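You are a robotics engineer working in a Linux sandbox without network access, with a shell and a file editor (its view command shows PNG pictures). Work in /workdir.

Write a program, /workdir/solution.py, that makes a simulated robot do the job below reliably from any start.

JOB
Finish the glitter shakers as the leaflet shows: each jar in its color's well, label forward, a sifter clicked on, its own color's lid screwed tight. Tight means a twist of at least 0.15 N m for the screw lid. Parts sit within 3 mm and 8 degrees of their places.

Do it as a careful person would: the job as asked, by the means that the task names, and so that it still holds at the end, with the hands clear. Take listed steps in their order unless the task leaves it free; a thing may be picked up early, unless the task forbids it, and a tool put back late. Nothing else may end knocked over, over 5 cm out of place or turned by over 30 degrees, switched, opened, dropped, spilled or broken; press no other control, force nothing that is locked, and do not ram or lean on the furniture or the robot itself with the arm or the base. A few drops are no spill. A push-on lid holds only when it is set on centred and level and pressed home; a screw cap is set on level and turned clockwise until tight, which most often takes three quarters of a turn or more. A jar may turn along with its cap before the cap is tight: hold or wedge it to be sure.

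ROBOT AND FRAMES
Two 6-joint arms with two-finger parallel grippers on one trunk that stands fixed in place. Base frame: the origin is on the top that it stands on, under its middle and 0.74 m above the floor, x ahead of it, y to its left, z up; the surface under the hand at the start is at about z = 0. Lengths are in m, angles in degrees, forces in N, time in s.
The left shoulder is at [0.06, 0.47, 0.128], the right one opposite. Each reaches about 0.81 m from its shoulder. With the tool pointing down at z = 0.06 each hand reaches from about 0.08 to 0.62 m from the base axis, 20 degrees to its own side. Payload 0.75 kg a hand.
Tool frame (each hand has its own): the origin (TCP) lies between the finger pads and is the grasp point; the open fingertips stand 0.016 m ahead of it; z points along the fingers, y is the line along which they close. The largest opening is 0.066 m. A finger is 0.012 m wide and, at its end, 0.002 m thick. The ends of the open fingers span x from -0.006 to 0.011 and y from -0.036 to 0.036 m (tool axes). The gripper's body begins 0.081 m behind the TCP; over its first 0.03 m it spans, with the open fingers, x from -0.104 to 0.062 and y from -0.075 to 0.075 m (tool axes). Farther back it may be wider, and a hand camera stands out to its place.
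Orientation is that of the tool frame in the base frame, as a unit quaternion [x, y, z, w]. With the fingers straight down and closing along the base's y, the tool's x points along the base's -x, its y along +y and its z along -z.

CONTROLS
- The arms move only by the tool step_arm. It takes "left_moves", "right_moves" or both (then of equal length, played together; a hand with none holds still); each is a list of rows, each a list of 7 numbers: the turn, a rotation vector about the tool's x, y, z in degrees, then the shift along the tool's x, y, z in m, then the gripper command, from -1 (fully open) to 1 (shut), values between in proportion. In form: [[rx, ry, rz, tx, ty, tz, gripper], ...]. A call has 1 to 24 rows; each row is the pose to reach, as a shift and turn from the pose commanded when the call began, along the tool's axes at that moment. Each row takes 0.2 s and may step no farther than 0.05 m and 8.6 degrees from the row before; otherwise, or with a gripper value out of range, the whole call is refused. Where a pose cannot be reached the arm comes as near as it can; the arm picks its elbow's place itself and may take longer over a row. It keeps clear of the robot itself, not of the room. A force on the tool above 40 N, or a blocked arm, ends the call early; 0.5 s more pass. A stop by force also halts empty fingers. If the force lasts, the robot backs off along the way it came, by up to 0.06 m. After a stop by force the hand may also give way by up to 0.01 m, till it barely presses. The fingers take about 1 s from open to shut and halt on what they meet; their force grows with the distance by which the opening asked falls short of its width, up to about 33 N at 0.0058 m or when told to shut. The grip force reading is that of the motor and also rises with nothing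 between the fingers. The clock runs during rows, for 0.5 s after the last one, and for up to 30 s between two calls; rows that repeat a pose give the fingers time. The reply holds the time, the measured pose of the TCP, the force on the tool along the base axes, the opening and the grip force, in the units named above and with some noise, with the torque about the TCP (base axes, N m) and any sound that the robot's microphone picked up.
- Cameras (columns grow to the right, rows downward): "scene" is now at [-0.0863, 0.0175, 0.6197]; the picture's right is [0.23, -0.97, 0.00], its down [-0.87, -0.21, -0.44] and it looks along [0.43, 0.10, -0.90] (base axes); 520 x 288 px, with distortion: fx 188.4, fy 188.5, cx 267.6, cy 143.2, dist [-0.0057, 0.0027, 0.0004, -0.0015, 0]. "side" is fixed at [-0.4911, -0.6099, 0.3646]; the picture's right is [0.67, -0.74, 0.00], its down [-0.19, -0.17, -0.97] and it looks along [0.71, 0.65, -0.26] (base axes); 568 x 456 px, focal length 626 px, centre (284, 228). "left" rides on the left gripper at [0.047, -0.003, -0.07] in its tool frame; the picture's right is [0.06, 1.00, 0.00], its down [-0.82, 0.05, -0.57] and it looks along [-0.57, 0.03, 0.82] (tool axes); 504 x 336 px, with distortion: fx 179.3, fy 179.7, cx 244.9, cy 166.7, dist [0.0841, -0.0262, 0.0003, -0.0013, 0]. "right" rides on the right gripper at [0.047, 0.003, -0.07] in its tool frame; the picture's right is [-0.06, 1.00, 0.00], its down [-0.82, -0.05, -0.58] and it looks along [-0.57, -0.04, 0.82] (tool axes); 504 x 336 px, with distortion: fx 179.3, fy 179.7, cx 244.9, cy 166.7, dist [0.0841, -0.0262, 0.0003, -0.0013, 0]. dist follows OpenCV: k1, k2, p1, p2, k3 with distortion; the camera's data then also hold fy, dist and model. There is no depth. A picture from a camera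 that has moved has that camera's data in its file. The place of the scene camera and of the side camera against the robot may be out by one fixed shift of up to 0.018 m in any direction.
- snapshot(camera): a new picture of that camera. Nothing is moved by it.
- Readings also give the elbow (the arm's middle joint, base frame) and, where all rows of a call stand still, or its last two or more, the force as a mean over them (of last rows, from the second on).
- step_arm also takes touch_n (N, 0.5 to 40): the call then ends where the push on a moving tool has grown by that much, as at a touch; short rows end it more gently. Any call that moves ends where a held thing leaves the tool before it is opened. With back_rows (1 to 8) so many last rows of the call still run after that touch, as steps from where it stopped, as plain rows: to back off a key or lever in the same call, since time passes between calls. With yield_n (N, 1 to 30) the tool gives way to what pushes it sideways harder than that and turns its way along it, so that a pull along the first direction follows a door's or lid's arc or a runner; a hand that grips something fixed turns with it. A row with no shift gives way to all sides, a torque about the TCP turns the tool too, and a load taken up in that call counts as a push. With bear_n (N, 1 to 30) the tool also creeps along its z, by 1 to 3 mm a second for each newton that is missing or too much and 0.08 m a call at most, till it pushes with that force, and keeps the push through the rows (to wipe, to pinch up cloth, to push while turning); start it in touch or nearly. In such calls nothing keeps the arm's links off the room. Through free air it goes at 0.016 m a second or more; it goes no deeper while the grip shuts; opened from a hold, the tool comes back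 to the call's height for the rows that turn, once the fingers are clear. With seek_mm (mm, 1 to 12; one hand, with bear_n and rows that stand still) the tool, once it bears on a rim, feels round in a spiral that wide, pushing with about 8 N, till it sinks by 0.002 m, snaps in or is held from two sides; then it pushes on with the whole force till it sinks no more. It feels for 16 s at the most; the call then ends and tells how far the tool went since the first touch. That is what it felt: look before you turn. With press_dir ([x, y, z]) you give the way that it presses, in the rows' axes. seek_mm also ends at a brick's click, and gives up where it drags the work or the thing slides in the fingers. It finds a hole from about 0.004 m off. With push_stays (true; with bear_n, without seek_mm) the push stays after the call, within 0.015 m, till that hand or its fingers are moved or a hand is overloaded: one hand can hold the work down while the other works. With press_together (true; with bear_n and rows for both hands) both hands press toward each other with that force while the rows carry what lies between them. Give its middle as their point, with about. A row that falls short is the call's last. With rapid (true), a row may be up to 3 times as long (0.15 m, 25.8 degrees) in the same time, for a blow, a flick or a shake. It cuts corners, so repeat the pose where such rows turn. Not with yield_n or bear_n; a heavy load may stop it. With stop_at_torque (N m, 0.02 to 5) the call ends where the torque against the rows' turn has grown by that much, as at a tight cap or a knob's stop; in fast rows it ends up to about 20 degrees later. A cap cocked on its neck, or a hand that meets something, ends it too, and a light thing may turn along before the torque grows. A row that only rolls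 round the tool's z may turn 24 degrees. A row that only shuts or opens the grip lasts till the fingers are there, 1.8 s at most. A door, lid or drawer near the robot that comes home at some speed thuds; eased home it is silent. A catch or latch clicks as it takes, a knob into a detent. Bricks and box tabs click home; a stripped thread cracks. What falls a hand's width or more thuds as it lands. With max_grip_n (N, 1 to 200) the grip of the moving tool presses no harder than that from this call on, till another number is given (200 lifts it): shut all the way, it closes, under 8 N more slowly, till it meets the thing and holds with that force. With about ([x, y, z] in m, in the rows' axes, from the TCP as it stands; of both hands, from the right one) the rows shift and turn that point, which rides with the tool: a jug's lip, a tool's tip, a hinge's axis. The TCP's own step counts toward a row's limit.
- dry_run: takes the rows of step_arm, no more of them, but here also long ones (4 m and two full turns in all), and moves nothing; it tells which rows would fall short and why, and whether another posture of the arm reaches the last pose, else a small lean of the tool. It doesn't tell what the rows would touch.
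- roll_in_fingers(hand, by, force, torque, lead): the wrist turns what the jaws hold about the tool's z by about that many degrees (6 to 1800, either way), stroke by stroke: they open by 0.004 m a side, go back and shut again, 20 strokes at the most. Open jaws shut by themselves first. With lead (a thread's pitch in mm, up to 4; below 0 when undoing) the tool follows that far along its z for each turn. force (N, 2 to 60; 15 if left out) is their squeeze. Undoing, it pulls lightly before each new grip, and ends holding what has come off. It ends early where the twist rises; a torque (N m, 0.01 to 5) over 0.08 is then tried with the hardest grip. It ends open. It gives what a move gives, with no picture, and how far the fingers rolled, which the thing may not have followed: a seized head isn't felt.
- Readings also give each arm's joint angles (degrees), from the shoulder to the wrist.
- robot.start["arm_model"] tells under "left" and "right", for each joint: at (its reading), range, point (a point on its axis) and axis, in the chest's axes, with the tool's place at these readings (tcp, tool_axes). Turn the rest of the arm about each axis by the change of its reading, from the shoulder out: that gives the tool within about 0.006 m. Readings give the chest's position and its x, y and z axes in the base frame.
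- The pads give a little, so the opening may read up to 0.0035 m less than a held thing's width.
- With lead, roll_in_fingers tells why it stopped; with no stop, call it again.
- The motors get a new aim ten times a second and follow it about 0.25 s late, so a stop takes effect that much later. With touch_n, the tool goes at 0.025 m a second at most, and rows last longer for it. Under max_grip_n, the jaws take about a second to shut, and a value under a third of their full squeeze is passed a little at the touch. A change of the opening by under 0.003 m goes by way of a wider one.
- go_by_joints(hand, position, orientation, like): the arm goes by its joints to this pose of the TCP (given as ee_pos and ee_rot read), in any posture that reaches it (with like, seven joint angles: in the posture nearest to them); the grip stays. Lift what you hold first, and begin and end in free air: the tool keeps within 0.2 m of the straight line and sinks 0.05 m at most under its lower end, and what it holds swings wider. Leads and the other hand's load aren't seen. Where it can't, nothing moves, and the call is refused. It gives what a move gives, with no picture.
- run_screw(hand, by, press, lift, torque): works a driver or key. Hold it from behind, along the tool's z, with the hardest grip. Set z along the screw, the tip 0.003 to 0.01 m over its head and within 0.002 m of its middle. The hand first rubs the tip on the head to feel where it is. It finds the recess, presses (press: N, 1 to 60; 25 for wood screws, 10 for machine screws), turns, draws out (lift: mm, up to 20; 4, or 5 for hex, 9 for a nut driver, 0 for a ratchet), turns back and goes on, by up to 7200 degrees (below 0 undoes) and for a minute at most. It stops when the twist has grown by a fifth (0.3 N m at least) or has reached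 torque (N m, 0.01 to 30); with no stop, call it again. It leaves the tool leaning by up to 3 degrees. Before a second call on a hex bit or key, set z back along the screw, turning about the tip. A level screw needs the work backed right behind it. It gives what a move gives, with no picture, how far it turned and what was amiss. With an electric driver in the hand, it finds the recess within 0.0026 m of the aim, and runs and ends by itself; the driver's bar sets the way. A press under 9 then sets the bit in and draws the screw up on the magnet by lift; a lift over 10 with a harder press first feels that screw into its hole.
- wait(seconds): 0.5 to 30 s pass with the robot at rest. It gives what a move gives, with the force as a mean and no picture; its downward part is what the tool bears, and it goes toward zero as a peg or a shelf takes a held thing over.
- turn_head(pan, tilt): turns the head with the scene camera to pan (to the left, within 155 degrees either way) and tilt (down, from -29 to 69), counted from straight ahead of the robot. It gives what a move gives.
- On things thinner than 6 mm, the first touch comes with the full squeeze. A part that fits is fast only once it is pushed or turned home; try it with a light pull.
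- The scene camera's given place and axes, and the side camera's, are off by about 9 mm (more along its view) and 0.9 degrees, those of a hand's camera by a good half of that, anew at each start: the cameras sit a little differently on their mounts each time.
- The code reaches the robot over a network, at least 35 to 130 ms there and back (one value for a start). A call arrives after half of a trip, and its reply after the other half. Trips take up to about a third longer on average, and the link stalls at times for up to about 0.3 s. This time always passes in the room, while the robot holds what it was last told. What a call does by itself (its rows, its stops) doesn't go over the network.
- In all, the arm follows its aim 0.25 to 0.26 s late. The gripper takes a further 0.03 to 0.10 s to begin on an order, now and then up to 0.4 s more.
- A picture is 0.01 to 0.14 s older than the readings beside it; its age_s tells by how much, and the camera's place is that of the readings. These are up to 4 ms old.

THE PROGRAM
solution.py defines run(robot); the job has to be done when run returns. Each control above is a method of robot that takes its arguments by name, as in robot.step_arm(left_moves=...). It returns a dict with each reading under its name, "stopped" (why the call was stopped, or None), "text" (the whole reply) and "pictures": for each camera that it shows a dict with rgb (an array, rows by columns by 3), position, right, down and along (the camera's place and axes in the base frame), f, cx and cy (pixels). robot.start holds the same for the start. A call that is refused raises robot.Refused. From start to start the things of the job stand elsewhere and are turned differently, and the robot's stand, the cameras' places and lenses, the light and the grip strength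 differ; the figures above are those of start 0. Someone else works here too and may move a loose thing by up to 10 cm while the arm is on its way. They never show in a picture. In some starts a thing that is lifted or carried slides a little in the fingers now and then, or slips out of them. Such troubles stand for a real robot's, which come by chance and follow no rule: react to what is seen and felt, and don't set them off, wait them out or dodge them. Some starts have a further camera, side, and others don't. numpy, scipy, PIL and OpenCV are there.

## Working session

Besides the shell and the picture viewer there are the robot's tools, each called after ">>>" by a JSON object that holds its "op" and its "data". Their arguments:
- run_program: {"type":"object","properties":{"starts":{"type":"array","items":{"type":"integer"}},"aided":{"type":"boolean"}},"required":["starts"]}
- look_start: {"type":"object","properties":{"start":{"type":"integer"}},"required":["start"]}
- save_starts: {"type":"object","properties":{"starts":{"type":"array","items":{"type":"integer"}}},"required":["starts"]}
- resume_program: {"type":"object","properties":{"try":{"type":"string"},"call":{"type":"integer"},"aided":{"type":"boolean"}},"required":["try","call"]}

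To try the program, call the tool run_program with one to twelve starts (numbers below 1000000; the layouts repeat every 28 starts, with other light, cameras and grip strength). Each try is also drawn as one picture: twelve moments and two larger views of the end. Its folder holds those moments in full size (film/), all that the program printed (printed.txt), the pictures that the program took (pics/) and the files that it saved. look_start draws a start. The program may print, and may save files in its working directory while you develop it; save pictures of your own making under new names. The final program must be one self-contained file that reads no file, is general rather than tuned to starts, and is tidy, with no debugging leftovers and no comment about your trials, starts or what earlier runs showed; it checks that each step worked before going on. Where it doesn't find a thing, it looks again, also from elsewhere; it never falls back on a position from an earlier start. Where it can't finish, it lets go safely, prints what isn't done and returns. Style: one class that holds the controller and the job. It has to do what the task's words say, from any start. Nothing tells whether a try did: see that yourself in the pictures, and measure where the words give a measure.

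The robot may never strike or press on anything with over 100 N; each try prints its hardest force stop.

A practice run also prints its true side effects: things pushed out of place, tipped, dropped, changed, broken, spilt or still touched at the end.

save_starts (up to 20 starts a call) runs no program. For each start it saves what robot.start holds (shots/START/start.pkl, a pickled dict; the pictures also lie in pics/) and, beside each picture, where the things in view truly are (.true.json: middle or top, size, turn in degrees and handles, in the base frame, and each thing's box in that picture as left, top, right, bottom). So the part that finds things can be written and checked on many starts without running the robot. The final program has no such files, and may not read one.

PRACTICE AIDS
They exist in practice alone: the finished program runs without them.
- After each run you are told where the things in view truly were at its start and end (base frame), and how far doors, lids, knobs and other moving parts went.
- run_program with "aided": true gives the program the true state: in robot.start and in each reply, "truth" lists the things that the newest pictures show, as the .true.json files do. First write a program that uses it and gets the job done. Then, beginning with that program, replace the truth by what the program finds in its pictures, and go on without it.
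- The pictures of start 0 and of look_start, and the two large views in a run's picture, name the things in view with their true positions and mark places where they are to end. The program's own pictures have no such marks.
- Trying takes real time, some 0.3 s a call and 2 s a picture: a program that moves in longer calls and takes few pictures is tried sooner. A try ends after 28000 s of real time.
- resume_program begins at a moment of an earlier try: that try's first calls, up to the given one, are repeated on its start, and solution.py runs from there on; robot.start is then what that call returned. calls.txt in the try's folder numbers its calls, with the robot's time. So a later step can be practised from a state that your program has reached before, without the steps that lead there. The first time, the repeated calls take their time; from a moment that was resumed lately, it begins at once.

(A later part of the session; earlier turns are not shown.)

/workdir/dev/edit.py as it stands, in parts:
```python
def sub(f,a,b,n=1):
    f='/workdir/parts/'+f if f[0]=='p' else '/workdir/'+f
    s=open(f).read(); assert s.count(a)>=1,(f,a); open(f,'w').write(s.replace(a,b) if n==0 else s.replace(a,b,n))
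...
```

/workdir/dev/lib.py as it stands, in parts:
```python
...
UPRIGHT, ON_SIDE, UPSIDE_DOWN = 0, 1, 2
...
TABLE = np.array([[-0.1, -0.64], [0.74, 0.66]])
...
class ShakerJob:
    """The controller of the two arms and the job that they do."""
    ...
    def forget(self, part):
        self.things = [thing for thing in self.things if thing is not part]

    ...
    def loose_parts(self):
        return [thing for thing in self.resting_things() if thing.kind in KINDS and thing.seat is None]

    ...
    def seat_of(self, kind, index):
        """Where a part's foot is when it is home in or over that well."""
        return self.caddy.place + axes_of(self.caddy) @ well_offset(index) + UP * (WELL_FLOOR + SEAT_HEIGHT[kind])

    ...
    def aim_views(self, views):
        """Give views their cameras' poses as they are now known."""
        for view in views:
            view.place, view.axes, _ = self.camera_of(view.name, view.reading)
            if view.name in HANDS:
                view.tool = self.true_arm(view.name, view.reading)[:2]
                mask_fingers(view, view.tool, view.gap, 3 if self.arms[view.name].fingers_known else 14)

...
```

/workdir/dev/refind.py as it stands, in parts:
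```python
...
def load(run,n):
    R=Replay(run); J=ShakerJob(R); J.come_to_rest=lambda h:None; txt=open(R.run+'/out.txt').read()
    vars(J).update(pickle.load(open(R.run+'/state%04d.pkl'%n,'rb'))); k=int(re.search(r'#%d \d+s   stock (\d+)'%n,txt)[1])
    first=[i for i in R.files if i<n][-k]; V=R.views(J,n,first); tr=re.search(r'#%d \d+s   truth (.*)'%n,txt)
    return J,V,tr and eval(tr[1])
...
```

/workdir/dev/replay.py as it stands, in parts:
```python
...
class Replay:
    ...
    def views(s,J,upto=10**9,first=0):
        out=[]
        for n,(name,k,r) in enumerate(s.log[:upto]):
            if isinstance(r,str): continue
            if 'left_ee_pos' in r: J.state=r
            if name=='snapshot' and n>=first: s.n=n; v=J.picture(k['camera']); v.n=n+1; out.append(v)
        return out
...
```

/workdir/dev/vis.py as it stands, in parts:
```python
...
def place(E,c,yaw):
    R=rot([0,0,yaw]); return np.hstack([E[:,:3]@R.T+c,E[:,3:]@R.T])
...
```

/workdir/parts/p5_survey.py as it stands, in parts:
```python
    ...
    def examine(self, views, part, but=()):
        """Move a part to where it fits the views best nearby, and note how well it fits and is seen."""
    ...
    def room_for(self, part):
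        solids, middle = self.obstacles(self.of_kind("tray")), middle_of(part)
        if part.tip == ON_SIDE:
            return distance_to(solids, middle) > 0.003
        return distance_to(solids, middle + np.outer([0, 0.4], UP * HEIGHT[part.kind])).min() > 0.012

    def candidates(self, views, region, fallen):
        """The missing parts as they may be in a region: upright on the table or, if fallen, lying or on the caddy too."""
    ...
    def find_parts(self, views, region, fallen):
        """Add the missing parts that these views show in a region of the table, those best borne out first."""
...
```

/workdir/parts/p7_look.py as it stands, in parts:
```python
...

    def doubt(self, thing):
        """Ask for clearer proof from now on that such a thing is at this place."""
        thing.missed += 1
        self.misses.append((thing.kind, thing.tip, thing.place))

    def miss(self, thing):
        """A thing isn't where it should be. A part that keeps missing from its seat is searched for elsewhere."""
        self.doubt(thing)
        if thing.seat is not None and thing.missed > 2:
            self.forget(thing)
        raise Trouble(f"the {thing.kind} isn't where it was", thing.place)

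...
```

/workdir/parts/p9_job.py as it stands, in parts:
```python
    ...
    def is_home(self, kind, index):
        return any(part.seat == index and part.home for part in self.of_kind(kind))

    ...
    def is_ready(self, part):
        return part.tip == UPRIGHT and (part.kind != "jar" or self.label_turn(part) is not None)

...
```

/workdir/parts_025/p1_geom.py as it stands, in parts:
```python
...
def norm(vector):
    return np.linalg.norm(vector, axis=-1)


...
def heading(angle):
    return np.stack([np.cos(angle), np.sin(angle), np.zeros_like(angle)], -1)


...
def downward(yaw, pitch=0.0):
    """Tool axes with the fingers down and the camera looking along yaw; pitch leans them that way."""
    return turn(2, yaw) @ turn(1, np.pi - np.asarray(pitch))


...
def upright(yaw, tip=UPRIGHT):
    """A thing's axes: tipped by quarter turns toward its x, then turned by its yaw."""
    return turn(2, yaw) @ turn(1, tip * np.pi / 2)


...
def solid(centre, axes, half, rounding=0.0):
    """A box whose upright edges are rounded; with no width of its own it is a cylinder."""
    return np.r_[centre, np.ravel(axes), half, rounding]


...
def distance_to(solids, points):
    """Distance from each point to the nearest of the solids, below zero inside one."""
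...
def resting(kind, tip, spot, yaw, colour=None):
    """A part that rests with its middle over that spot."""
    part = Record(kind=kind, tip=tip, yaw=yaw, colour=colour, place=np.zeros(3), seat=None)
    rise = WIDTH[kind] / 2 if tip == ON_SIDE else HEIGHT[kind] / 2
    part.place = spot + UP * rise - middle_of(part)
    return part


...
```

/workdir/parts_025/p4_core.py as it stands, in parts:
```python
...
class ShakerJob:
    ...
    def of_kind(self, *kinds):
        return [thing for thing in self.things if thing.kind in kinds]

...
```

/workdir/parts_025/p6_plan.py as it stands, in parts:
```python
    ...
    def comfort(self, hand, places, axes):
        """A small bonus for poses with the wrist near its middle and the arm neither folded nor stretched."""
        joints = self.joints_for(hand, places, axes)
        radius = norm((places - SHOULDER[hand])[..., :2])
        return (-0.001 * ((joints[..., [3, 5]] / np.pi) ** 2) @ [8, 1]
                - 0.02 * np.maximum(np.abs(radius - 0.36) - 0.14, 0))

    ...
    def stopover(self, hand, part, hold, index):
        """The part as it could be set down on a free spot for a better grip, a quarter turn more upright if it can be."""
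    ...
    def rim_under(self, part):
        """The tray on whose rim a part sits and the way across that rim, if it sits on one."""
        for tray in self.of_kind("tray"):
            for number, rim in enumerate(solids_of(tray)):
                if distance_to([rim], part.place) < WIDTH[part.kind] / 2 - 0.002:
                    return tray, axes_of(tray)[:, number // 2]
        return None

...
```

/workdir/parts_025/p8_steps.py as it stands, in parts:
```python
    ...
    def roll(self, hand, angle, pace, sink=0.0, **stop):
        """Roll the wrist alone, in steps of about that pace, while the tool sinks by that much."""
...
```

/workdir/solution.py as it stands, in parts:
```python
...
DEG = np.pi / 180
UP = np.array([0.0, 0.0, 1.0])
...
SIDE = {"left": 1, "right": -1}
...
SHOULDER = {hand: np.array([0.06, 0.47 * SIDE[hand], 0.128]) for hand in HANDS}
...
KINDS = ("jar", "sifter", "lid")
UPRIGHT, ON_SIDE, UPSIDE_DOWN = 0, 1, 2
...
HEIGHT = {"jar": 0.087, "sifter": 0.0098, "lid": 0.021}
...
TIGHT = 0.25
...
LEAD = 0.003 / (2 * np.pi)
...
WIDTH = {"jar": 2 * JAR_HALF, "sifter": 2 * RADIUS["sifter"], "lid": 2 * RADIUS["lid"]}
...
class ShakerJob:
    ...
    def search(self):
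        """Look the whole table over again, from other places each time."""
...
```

```bash
cd /workdir; export OMP_NUM_THREADS=1; sed -i 's/def doubt(self/def distrust(self/; s/self\.doubt(/self.distrust(/' parts/p7_look.py parts/p9_job.py; cat dev/build.py; python3 dev/build.py; cat parts/p1_geom.py; cd dev; cat > t34.py <<'E'
from seq import *
run,n='025_start254',136
R=Replay(run); J=ShakerJob(R); J.come_to_rest=lambda h:None
vars(J).update(pickle.load(open(R.run+'/state%04d.pkl'%n,'rb')))
V=R.views(J,n); J.aim_views(V)
for p in J.loose_parts(): J.forget(p)
J.find_parts(V,TABLE,False)
for p in J.loose_parts(): print(p.kind,p.colour,p.place.round(3),p.label)
print([ (t.place.round(3),round(t.merit,2)) for t in (J.examine(V,resting('jar',UPRIGHT,np.array([.575,.23,0]),0)),) ], J.room_for(resting('jar',UPRIGHT,np.array([.575,.23,0]),0)))
for i in range(4): print(J.room_for(resting("jar", UPRIGHT, J.seat_of("jar", i), J.caddy.yaw)))
E
python3 t34.py
```

```text
import sys,glob
src=''.join(open(f).read() for f in sorted(glob.glob('/workdir/parts/p*.py')))
open('/workdir/dev/lib.py','w').write(src)
if len(sys.argv)>1:
    i=src.find('\ndef run(robot)')
    if i>0: src=src[:i]
    src+=open('/workdir/dev/rec.py').read()+''.join(open(f).read() for f in sys.argv[1:])
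open('/workdir/solution.py','w').write(src)
compile(src,'solution.py','exec')
# ---------------------------------------------------------------------------------------------
# Geometry and kinematics


def turn(axis, angle):
    """Rotation matrices about the x, y or z axis (0, 1, 2), for one angle or an array of them."""
    angle = np.asarray(angle, float)
    i, j = (axis + 1) % 3, (axis + 2) % 3
    out = np.zeros(angle.shape + (3, 3))
    out[..., axis, axis] = 1
    out[..., i, i] = out[..., j, j] = np.cos(angle)
    out[..., j, i] = np.sin(angle)
    out[..., i, j] = -np.sin(angle)
    return out


def rotation(vector):
    return Rotation.from_rotvec(vector).as_matrix()


def rotation_vector(matrix):
    return Rotation.from_matrix(matrix).as_rotvec()


def transposed(matrix):
    return np.swapaxes(matrix, -1, -2)


def apply(matrix, vector):
    return (matrix @ np.asarray(vector, float)[..., None])[..., 0]


def norm(vector):
    return np.linalg.norm(vector, axis=-1)


def wrap(angle, period=2 * np.pi):
    return (angle + period / 2) % period - period / 2


def heading(angle):
    return np.stack([np.cos(angle), np.sin(angle), np.zeros_like(angle)], -1)


def bearing(vector):
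    return np.arctan2(vector[..., 1], vector[..., 0])


def downward(yaw, pitch=0.0):
    """Tool axes with the fingers down and the camera looking along yaw; pitch leans them that way."""
    return turn(2, yaw) @ turn(1, np.pi - np.asarray(pitch))


def yaw_of(tool):
    return wrap(bearing(tool[..., 1]) - np.pi / 2)


def forward(joints):
    """Place and axes of the tool, and a point and the axis of each joint, from the shoulder."""
    axes, place = np.eye(3), np.zeros(joints.shape[:-1] + (3,))
    points, lines = [], []
    for k, axis in enumerate(JOINT_AXES):
        axes = axes @ turn(axis, joints[..., k])
        points.append(place)
        lines.append(axes[..., axis])
        place = place + axes @ LINKS[k]
    return place, axes, np.stack(points, -2), np.stack(lines, -2)


def inverse(place, axes):
    """Joint angles, elbow up, for a tool pose given from the shoulder."""
    wrist = place - apply(axes, LINKS[5])
    upper, fore = norm(LINKS[1]), norm(LINKS[2])
    crank = np.arctan2(LINKS[1, 0], LINKS[1, 2])
    bend = np.arccos(np.clip((norm(wrist) ** 2 - upper**2 - fore**2) / (2 * upper * fore), -1, 1))
    lean = np.arctan2(norm(wrist[..., :2]), wrist[..., 2])
    shoulder = lean - crank - np.arctan2(fore * np.sin(bend), upper + fore * np.cos(bend))
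    rest = transposed(turn(2, bearing(wrist)) @ turn(1, shoulder + bend + crank)) @ axes
    return np.stack([bearing(wrist), shoulder, bend + crank, bearing(rest[..., 2]),
                     np.arccos(np.clip(rest[..., 2, 2], -1, 1)), np.arctan2(rest[..., 2, 1], -rest[..., 2, 0])], -1)


def levers(joints):
    """How far the arm's weight hangs out from the shoulder and from the elbow, each up to about 1."""
    elbow = np.sin(joints[..., 1] + joints[..., 2])
    return np.stack([0.6 * np.sin(joints[..., 1] + 0.2) + 0.45 * elbow, elbow], -1)


def joint_errors(joints, errors):
    out = np.zeros_like(joints) + errors[:6]
    out[..., 1:3] += levers(joints) * errors[6:8]
    return out


def swing(start, goal, centre, step):
    """Poses from one to another, swinging round the shoulder, so the wrist never rolls past its end."""
    ends = []
    for place, axes in (start, goal):
        out, yaw = place - centre, yaw_of(axes)
        ends.append(np.r_[bearing(out), norm(out[:2]), out[2], wrap(yaw - bearing(out)),
                          rotation_vector(downward(yaw).T @ axes)])
    change = ends[1] - ends[0]
    length = norm([change[0] * max(ends[0][1], ends[1][1]), change[1], change[2]])
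    angle = norm([change[0] + change[3], *change[4:]])
    count = int(np.ceil(max(length / step, angle / min(7 * DEG, step * 5), 1)))
    way = ends[0] + change * np.arange(1, count + 1)[:, None] / count
    places = centre + heading(way[:, 0]) * way[:, 1:2] + UP * way[:, 2:3]
    return places, downward(way[:, 0] + way[:, 3]) @ rotation(way[:, 4:])


def station(hand, inward, radius, wrist, height):
    """A pose over the table, fingers down, given in degrees round that hand's shoulder."""
    toward = -SIDE[hand] * inward * DEG
    return SHOULDER[hand] * [1, 1, 0] + heading(toward) * radius + UP * height, downward(toward - SIDE[hand] * wrist * DEG)


def upright(yaw, tip=UPRIGHT):
    """A thing's axes: tipped by quarter turns toward its x, then turned by its yaw."""
    return turn(2, yaw) @ turn(1, tip * np.pi / 2)


def hold_for(kind, tool, height, depth=0.0):
    """A part's place and axes in the frame of a tool with these axes that grips it at that height and depth."""
    return GRIP_POINT[kind] - np.array([depth * tool[0, 2], 0, height]) @ tool, tool.T


def tool_for(hold, place, axes):
    """The pose of the tool when the part that it so holds has that place and those axes."""
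    tool = axes @ transposed(hold[1])
    return place - apply(tool, hold[0]), tool


def solid(centre, axes, half, rounding=0.0):
    """A box whose upright edges are rounded; with no width of its own it is a cylinder."""
    return np.r_[centre, np.ravel(axes), half, rounding]


def cylinder(foot, radius, height):
    return solid(foot + UP * height / 2, np.eye(3), [0, 0, height / 2], radius)


def rod(start, end, radius):
    along = (end - start) / norm(end - start)
    axes = turn(2, bearing(along)) @ turn(1, np.arccos(along[2]))
    return solid((start + end) / 2, axes, [0, 0, norm(end - start) / 2], radius)


def distance_to(solids, points):
    """Distance from each point to the nearest of the solids, below zero inside one."""
    nearest = np.full(points.shape[:-1], np.inf)
    for body in solids:
        out = np.abs((points - body[:3]) @ body[3:12].reshape(3, 3)) - body[12:15]
        x, y, z = out[..., 0], out[..., 1], out[..., 2]
        side = np.hypot(np.maximum(x, 0), np.maximum(y, 0)) + np.minimum(np.maximum(x, y), 0) - body[15]
        apart = np.hypot(np.maximum(side, 0), np.maximum(z, 0)) + np.minimum(np.maximum(side, z), 0)
        nearest = np.minimum(nearest, apart)
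    return nearest


def near(solids, points, reach):
    """Those of the solids that may come within reach of any of the points."""
    low, high = points.reshape(-1, 3).min(0), points.reshape(-1, 3).max(0)
    return [body for body in solids if norm(np.clip(body[:3], low, high) - body[:3]) < norm(body[12:15]) + body[15] + reach]


def hand_balls(gap):
    """Balls (x, y, z, radius) in the tool frame that cover the fingers, the gripper and its cameras."""
    balls = []
    for side in (-1, 1):
        for rise in (0.0015, 0.008, 0.016, 0.027, 0.042, 0.06, 0.08):
            taper = min(rise, 0.06)
            radius = 0.0012 + 0.27 * taper
            front, back = 0.0102 + 0.17 * taper - radius, -0.0025 - 0.35 * taper + radius
            for x in np.linspace(back, front, 3 if rise < 0.02 else 2):
                balls.append([x, side * (gap / 2 + radius), TIP - rise, radius])
        balls += [[x, side * y, -0.1, 0.02] for x in (-0.018, 0.018) for y in (0.02, 0.057)]
        balls += [[-0.085, side * 0.01, -0.102, 0.022], [-0.085, side * 0.01, -0.125, 0.024]]
    balls += [[0.05, 0, -0.078, 0.014], [-0.05, 0, -0.125, 0.02], [0, 0, -0.14, 0.04], [0, 0, -0.2, 0.042]]
    return np.array(balls)


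def part_balls(kind):
    """Balls that cover a carried part, in its own frame."""
    if kind == "jar":
        return np.array([[x, y, z, 0.007] for x in (-0.0142, 0.0142) for y in (-0.0142, 0.0142)
                         for z in (0.007, 0.025, 0.045, 0.063)] + [[0, 0, 0.072, 0.017]])
    rim = heading(np.arange(8) * np.pi / 4) * (RADIUS[kind] - 0.005)
    return np.array([[x, y, z, 0.005] for x, y, _ in rim for z in (0.005, HEIGHT[kind] - 0.005)])


def axes_of(thing):
    return upright(thing.yaw, thing.tip)


def middle_of(thing):
    return thing.place + axes_of(thing)[:, 2] * HEIGHT[thing.kind] / 2


def resting(kind, tip, spot, yaw, colour=None):
    """A part that rests with its middle over that spot."""
    part = Record(kind=kind, tip=tip, yaw=yaw, colour=colour, place=np.zeros(3), seat=None)
    rise = WIDTH[kind] / 2 if tip == ON_SIDE else HEIGHT[kind] / 2
    part.place = spot + UP * rise - middle_of(part)
    return part


def part_solids(kind, place, axes, margin=0.0):
    middle, half = place + axes[:, 2] * HEIGHT[kind] / 2, [0, 0, HEIGHT[kind] / 2]
    if kind != "jar":
        return [solid(middle, axes, half, RADIUS[kind] + margin)]
    body = [JAR_HALF - 0.003, JAR_HALF - 0.003, JAR_SHOULDER / 2]
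    return [solid(place + axes[:, 2] * body[2], axes, body, 0.003 + margin), solid(middle, axes, half, NECK_RADIUS + margin)]


def solids_of(thing):
    axes = axes_of(thing)
    if thing.kind == "caddy":
        return [solid(thing.place + UP * CADDY[2] / 2, axes, CADDY * [1, 1, 0.5])]
    if thing.kind == "tray":
        x, y = np.array(thing.half) - 0.002
        rims = [([side * x, 0], [0.002, y]) for side in (-1, 1)] + [([0, side * y], [x, 0.002]) for side in (-1, 1)]
        return [solid(thing.place + axes @ [*at, TRAY_RIM / 2], axes, [*half, TRAY_RIM / 2]) for at, half in rims]
    if thing.kind == "leaflet":
        (half, front, _), rise = SHEET[0], SHEET[1] - SHEET[0]
        sheet = solid(thing.place + axes @ (SHEET.mean(0) * [0, 1, 1]), axes @ turn(0, -np.arctan2(*rise[1:])),
                      [half, 0.003, norm(rise) / 2])
        return [sheet, solid(thing.place, axes, [half, -front, 0.003]),
                solid(thing.place + axes @ [0, 0.05, 0.1], axes, [half, 0.045, 0.1])]
    return part_solids(thing.kind, thing.place, axes)


def footprint(thing):
    return solid(thing.place, axes_of(thing), [*thing.half, 0.05])


def robot_solids():
    """The camera post and the arms' bases."""
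    out = [cylinder(np.zeros(3), 0.048, 0.06), rod(np.array([0, 0, 0.05]), np.array([-0.14, 0, 0.6]), 0.025)]
    for shoulder in SHOULDER.values():
        foot = shoulder * [1, 1, 0]
        out += [cylinder(foot, 0.105, 0.01), cylinder(foot, 0.072, 0.08), cylinder(foot, 0.05, 0.17)]
    return out


jar pink [0.32 0.29 0.  ] [-0.92  0.13 -1.41 -0.71]
sifter None [ 0.46 -0.31  0.  ] [0. 0. 0. 0.]
jar green [ 0.45  0.11 -0.  ] [-1.12  0.    1.68 -1.95]
sifter None [ 0.46 -0.24  0.  ] [0. 0. 0. 0.]
jar purple [ 0.51  0.38 -0.  ] [-2.29  0.   -0.5  -1.43]
lid green [ 0.33 -0.2   0.  ] [0. 0. 0. 0.]
sifter None [ 0.28  0.14 -0.  ] [0. 0. 0. 0.]
sifter None [ 0.25 -0.21  0.  ] [0. 0. 0. 0.]
lid white [ 0.17 -0.18  0.  ] [0. 0. 0. 0.]
jar white [0.17 0.25 0.  ] [-1.   -0.68 -0.71  0.9 ]
lid pink [ 0.09 -0.12 -0.  ] [0. 0. 0. 0.]
lid purple [ 0.64 -0.28 -0.  ] [0. 0. 0. 0.]
[(array([0.58, 0.23, 0.  ]), np.float64(1.46))] False
True
True
True
True
```

```bash
cd /workdir; python3 - <<'E'
import ast,re,collections
src=open('solution.py').read(); t=ast.parse(src)
words=collections.Counter(re.findall(r'[A-Za-z_]\w*',src))
defs=[n.name for n in ast.walk(t) if isinstance(n,(ast.FunctionDef,ast.ClassDef))]+[x.id for n in t.body if isinstance(n,ast.Assign) for x in ast.walk(n.targets[0]) if isinstance(x,ast.Name)]
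print('unused',[d for d in defs if words[d]<2])
for f in ast.walk(t):
    if isinstance(f,ast.FunctionDef):
        st={n.id for n in ast.walk(f) if isinstance(n,ast.Name) and isinstance(n.ctx,ast.Store)}|{a.arg for a in f.args.args}
        ld={n.id for n in ast.walk(f) if isinstance(n,ast.Name) and isinstance(n.ctx,ast.Load)}
        u=st-ld-{'_','self'}
        if u: print(f.name,u)
L=src.splitlines(); print(len(L),'lines; >125:',[(i+1,len(l)) for i,l in enumerate(L) if len(l)>125])
print([l for l in L if re.search(r'open\(|pickle|truth|start \d|run \d',l)])
E
```

```text
unused ['run']
2168 lines; >125: [(1075, 134), (1247, 131), (1287, 132), (1365, 130), (1402, 126), (1530, 135), (1561, 126), (1886, 129), (1991, 128), (2069, 130)]
['    # -- What the robot reads, and what that means in truth ------------------------------------']
```

```bash
cd /workdir; awk 'length>120{print FILENAME": "$0}' parts/p*.py | sed 's/^parts\///' | cut -c1-170
```

```text
p1_geom.py:     return SHOULDER[hand] * [1, 1, 0] + heading(toward) * radius + UP * height, downward(toward - SIDE[hand] * wrist * DEG)
p1_geom.py:     return [body for body in solids if norm(np.clip(body[:3], low, high) - body[:3]) < norm(body[12:15]) + body[15] + reach]
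p1_geom.py:     return [solid(place + axes[:, 2] * body[2], axes, body, 0.003 + margin), solid(middle, axes, half, NECK_RADIUS + margin)]
p2_vision.py:                 edge = line(middle + (a + b - along) * (half - fillet), middle + (a + b + along) * (half - fillet), 0.005)
p2_vision.py:     edges = [end[(end[:, :2] @ eye[:2] > radius**2) != beyond] for end, beyond in zip(ends, (eye[2] < 0, eye[2] > height))]
p4_core.py:                          orientation=Rotation.from_matrix(axes).as_quat().tolist(), like=self.state[hand + "_joint angles"])
p4_core.py:             rows = np.c_[rotation_vector(frames[0].T @ frames) / DEG, (places - places[0]) @ frames[0], np.full(len(batch), arm.grip)]
p5_survey.py:         fit = fit_outline(view, edges, found.place, axes_of(found), [0.01] * 3 + [3 * DEG] * 3, (8, 6, 4, 3, 2, 1.5, 1.5))
p5_survey.py:         x, z = np.broadcast_arrays(np.linspace(-0.009, 0.009, 19), np.add.outer(PRINT_HEIGHTS, np.arange(-5, 6) / 2000)[..., None])
p5_survey.py:         doubts = sum(kind == part.kind and tip == part.tip and norm(place - part.place) < 0.015 for kind, tip, place in self.misses)
p5_survey.py:         """The missing parts as they may be in a region: upright on the table or, if fallen, lying or on the caddy too."""
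p5_survey.py:         trials = [self.examine(views, trial) for trial in self.candidates(views, region, fallen) if self.room_for(trial)]
p6_plan.py:         room = np.minimum(room, (distance_to(guard, points) - own[:, 3] - np.minimum(own[:, 3] / 2, 0.009)).min(-1) + self.leeway)
p6_plan.py:                 swept = np.cumsum(np.r_[0, norm(np.diff(places[:, :2], axis=0)) + 0.05 * norm(np.diff(axes[..., 0], axis=0))])
p6_plan.py:                                  closing=axes[k, :, 1], room=room[k], merit=merit[k] + min(room[k], 0.008) + 0.3 * spare)
p6_plan.py:         merit = np.where(room > 0.001, 0.01 + 0.005 * ease + np.minimum(room, 0.012) + self.comfort(hand, places, axes), -1)
p6_plan.py:         """The part as it could be set down on a free spot for a better grip, a quarter turn more upright if it can be."""
p6_plan.py:         free = distance_to(self.obstacles([part]) + [footprint(tray) for tray in self.of_kind("tray")], spots + UP * 0.005)
p6_plan.py:             feet = spot + UP * (WIDTH if tip == ON_SIDE else HEIGHT)[part.kind] / 2 - frames[..., 2] * HEIGHT[part.kind] / 2
p6_plan.py:             grip = next((grip for hand in HANDS for grip in self.grips(hand, stood, PITCHES[stood.tip][0]) if grip.room > 0.004), None)
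p6_plan.py:         leverage = np.min([(half - side * spots[:, :2]) / np.maximum(half - side * at[:2], 0.01) for side in (-1, 1)], (0, 2))
p6_plan.py:             balls = np.array([prop.way[:, None] + shut[:, :3] @ prop.axes.T for prop in props]).reshape(-1, 3, len(shut), 3)
p7_look.py:         """Whether a close view belies which end of a sifter or lid is up: the open one shows the inner edge of its wall."""
p8_steps.py:         peeks = [self.raised(hand, place + axes @ np.add(PEEK[part.kind], [0, aside, 0]), axes, 0) for aside in (0, 0.06, -0.06)]
p8_steps.py:         """Bring the carried part just over a pose and see whether it has slid meanwhile; gives the tool's pose there."""
p8_steps.py:         """Set the carried lid over the sifter onto its jar's thread. Lifted from there, it would bring the jar along."""
p8_steps.py:         """Grip a lid afresh and turn it on (1) or off (-1) as far as the wrist goes; True if it resists twice running."""
p8_steps.py:             stopped = self.roll(hand, angle, 4 * DEG, LEAD * angle, stop_at_torque=TIGHT * (1 if sense > 0 else 1.5))["stopped"]
p8_steps.py:         """Screw a lid tight while the square well holds its jar. One that resists too soon is cocked and starts anew."""
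p9_job.py:         return not self.is_home(kind, index) and all(self.is_home(earlier, index) for earlier in KINDS[:KINDS.index(kind)])
p9_job.py:         """A grip, its part and its well: straight home if that can be and hasn't failed too often, else by a stopover."""
p9_job.py:         direct = [(self.direct_grip(*choice), *choice) for choice in choices if self.is_ready(choice[0]) and not choice[0].caught]
p9_job.py:         return grip.merit + 0.01 * (grip.hand == self.working) + 0.04 * bool(part.kind == "jar" and self.rim_under(part))
```

```bash
cd /workdir; cp solution.py tmp/before_wrap.py; python3 - <<'E'
exec(open('dev/edit.py').read())
def w(f,a,b): sub(f,a,b)
w('p1_geom.py','''    return SHOULDER[hand] * [1, 1, 0] + heading(toward) * radius + UP * height, downward(toward - SIDE[hand] * wrist * DEG)
''','''    return (SHOULDER[hand] * [1, 1, 0] + heading(toward) * radius + UP * height,
            downward(toward - SIDE[hand] * wrist * DEG))
''')
w('p1_geom.py','''    return [body for body in solids if norm(np.clip(body[:3], low, high)''','''    return [body for body in solids
            if norm(np.clip(body[:3], low, high)''')
w('p1_geom.py','''0.003 + margin), solid(middle, axes, half, NECK''','''0.003 + margin),
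            solid(middle, axes, half, NECK''')
w('p2_vision.py','''(half - fillet), middle + (a + b + along)''','''(half - fillet),
                            middle + (a + b + along)''')
w('p2_vision.py','''!= beyond] for end, beyond in''','''!= beyond]
             for end, beyond in''')
w('p4_core.py','''.as_quat().tolist(), like=''','''.as_quat().tolist(),
                         like=''')
w('p4_core.py','''(places - places[0]) @ frames[0], np.full''','''(places - places[0]) @ frames[0],
                         np.full''')
w('p4_core.py','''# -- What the robot reads, and what that means in truth ------------------------------------''','''# -- What the robot reads, and the poses that follow from it -------------------------------''')
w('p5_survey.py','''[0.01] * 3 + [3 * DEG] * 3, (8, 6''','''[0.01] * 3 + [3 * DEG] * 3,
                          (8, 6''')
w('p5_survey.py','''np.linspace(-0.009, 0.009, 19), np.add''','''np.linspace(-0.009, 0.009, 19),
                                   np.add''')
w('p5_survey.py','''norm(place - part.place) < 0.015 for kind''','''norm(place - part.place) < 0.015
                     for kind''')
w('p5_survey.py','''"""The missing parts as they may be in a region: upright on the table or, if fallen, lying or on the caddy too."""''','''"""The missing parts as they may be in a region: upright on the table; if fallen, also lying or on the caddy."""''')
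w('p5_survey.py','''self.candidates(views, region, fallen) if self.room_for''','''self.candidates(views, region, fallen)
                  if self.room_for''')
w('p6_plan.py','''        room = np.minimum(room, (distance_to(guard, points) - own[:, 3] - np.minimum(own[:, 3] / 2, 0.009)).min(-1) + self.leeway)
''','''        apart = distance_to(guard, points) - own[:, 3] - np.minimum(own[:, 3] / 2, 0.009)
        room = np.minimum(room, apart.min(-1) + self.leeway)
''')
w('p6_plan.py','''                swept = np.cumsum(np.r_[0, norm(np.diff(places[:, :2], axis=0)) + 0.05 * norm(np.diff(axes[..., 0], axis=0))])
''','''                steps = norm(np.diff(places[:, :2], axis=0)) + 0.05 * norm(np.diff(axes[..., 0], axis=0))
                swept = np.cumsum(np.r_[0, steps])
''')
w('p6_plan.py','''room=room[k], merit=merit[k] + min''','''room=room[k],
                                 merit=merit[k] + min''')
w('p6_plan.py','''        merit = np.where(room > 0.001, 0.01 + 0.005 * ease + np.minimum(room, 0.012) + self.comfort(hand, places, axes), -1)
''','''        merit = 0.01 + 0.005 * ease + np.minimum(room, 0.012) + self.comfort(hand, places, axes)
        merit = np.where(room > 0.001, merit, -1)
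''')
w('p6_plan.py','''"""The part as it could be set down on a free spot for a better grip, a quarter turn more upright if it can be."""''','''"""The part as it could be set down on a free spot for a better grip, if possible a quarter more upright."""''')
w('p6_plan.py','''for tray in self.of_kind("tray")], spots + UP''','''for tray in self.of_kind("tray")],
                           spots + UP''')
w('p6_plan.py','''            feet = spot + UP * (WIDTH if tip == ON_SIDE else HEIGHT)[part.kind] / 2 - frames[..., 2] * HEIGHT[part.kind] / 2
''','''            middle = spot + UP * (WIDTH if tip == ON_SIDE else HEIGHT)[part.kind] / 2
            feet = middle - frames[..., 2] * HEIGHT[part.kind] / 2
''')
w('p6_plan.py','''PITCHES[stood.tip][0]) if grip.room''','''PITCHES[stood.tip][0])
                         if grip.room''')
w('p6_plan.py','''side * at[:2], 0.01) for side''','''side * at[:2], 0.01)
                           for side''')
w('p6_plan.py','''            balls = np.array([prop.way[:, None] + shut[:, :3] @ prop.axes.T for prop in props]).reshape(-1, 3, len(shut), 3)
''','''            balls = np.array([prop.way[:, None] + shut[:, :3] @ prop.axes.T for prop in props])
            balls = balls.reshape(-1, 3, len(shut), 3)
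''')
w('p7_look.py','''"""Whether a close view belies which end of a sifter or lid is up: the open one shows the inner edge of its wall."""''','''"""Whether a close view belies which end of a sifter or lid is up: the open one shows its wall's inner edge."""''')
w('p8_steps.py','''axes, 0) for aside in (0, 0.06''','''axes, 0)
                 for aside in (0, 0.06''')
w('p8_steps.py','''"""Bring the carried part just over a pose and see whether it has slid meanwhile; gives the tool's pose there."""''','''"""Bring the carried part just over a pose and see whether it has slid; gives the tool's pose there."""''')
w('p8_steps.py','''"""Set the carried lid over the sifter onto its jar's thread. Lifted from there, it would bring the jar along."""''','''"""Set the carried lid onto its jar's thread and let go: lifted from there, it would bring the jar along."""''')
w('p8_steps.py','''"""Grip a lid afresh and turn it on (1) or off (-1) as far as the wrist goes; True if it resists twice running."""''','''"""Grip a lid and turn it on (1) or off (-1) as far as the wrist goes; True if it resists twice running."""''')
w('p8_steps.py','''            stopped = self.roll(hand, angle, 4 * DEG, LEAD * angle, stop_at_torque=TIGHT * (1 if sense > 0 else 1.5))["stopped"]
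''','''            torque = TIGHT * (1 if sense > 0 else 1.5)
            stopped = self.roll(hand, angle, 4 * DEG, LEAD * angle, stop_at_torque=torque)["stopped"]
''')
w('p8_steps.py','''"""Screw a lid tight while the square well holds its jar. One that resists too soon is cocked and starts anew."""''','''"""Screw a lid tight while the square well holds its jar. One that resists too soon is cocked: begin anew."""''')
w('p9_job.py','''        return not self.is_home(kind, index) and all(self.is_home(earlier, index) for earlier in KINDS[:KINDS.index(kind)])
''','''        earlier = KINDS[:KINDS.index(kind)]
        return not self.is_home(kind, index) and all(self.is_home(other, index) for other in earlier)
''')
w('p9_job.py','''"""A grip, its part and its well: straight home if that can be and hasn't failed too often, else by a stopover."""''','''"""A grip, its part and its well: straight home unless that can't be or keeps failing, else by a stopover."""''')
w('p9_job.py','''for choice in choices if self.is_ready(choice[0]) and''','''for choice in choices
                  if self.is_ready(choice[0]) and''')
w('p9_job.py','''        return grip.merit + 0.01 * (grip.hand == self.working) + 0.04 * bool(part.kind == "jar" and self.rim_under(part))
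''','''        teeters = bool(part.kind == "jar" and self.rim_under(part))
        return grip.merit + 0.01 * (grip.hand == self.working) + 0.04 * teeters
''')
E
python3 dev/build.py; awk 'length>120' solution.py; python3 - <<'E'
import ast,difflib
def u(f):
    t=ast.parse(open(f).read())
    for n in ast.walk(t):
        if isinstance(n,(ast.FunctionDef,ast.ClassDef)) and ast.get_docstring(n): n.body=n.body[1:]
    return ast.unparse(t).splitlines()
for l in difflib.unified_diff(u('tmp/before_wrap.py'),u('solution.py'),n=0,lineterm=''):
    if not l.startswith('@@'): print(l[:170])
E
rm -rf parts_026; cp -r parts parts_026; md5sum solution.py
```

```text
--- 
+++ 
-        room = np.minimum(room, (distance_to(guard, points) - own[:, 3] - np.minimum(own[:, 3] / 2, 0.009)).min(-1) + self.leeway)
+        apart = distance_to(guard, points) - own[:, 3] - np.minimum(own[:, 3] / 2, 0.009)
+        room = np.minimum(room, apart.min(-1) + self.leeway)
-                swept = np.cumsum(np.r_[0, norm(np.diff(places[:, :2], axis=0)) + 0.05 * norm(np.diff(axes[..., 0], axis=0))])
+                steps = norm(np.diff(places[:, :2], axis=0)) + 0.05 * norm(np.diff(axes[..., 0], axis=0))
+                swept = np.cumsum(np.r_[0, steps])
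-        merit = np.where(room > 0.001, 0.01 + 0.005 * ease + np.minimum(room, 0.012) + self.comfort(hand, places, axes), -1)
+        merit = 0.01 + 0.005 * ease + np.minimum(room, 0.012) + self.comfort(hand, places, axes)
+        merit = np.where(room > 0.001, merit, -1)
-            feet = spot + UP * (WIDTH if tip == ON_SIDE else HEIGHT)[part.kind] / 2 - frames[..., 2] * HEIGHT[part.kind] / 2
+            middle = spot + UP * (WIDTH if tip == ON_SIDE else HEIGHT)[part.kind] / 2
+            feet = middle - frames[..., 2] * HEIGHT[part.kind] / 2
-            balls = np.array([prop.way[:, None] + shut[:, :3] @ prop.axes.T for prop in props]).reshape(-1, 3, len(shut), 3)
+            balls = np.array([prop.way[:, None] + shut[:, :3] @ prop.axes.T for prop in props])
+            balls = balls.reshape(-1, 3, len(shut), 3)
-            stopped = self.roll(hand, angle, 4 * DEG, LEAD * angle, stop_at_torque=TIGHT * (1 if sense > 0 else 1.5))['stopped']
+            torque = TIGHT * (1 if sense > 0 else 1.5)
+            stopped = self.roll(hand, angle, 4 * DEG, LEAD * angle, stop_at_torque=torque)['stopped']
-        return not self.is_home(kind, index) and all((self.is_home(earlier, index) for earlier in KINDS[:KINDS.index(kind)]))
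+        earlier = KINDS[:KINDS.index(kind)]
+        return not self.is_home(kind, index) and all((self.is_home(other, index) for other in earlier))
-        return grip.merit + 0.01 * (grip.hand == self.working) + 0.04 * bool(part.kind == 'jar' and self.rim_under(part))
+        teeters = bool(part.kind == 'jar' and self.rim_under(part))
+        return grip.merit + 0.01 * (grip.hand == self.working) + 0.04 * teeters
e8176f88c4699d1f1e8113334f3a9fee  solution.py
```

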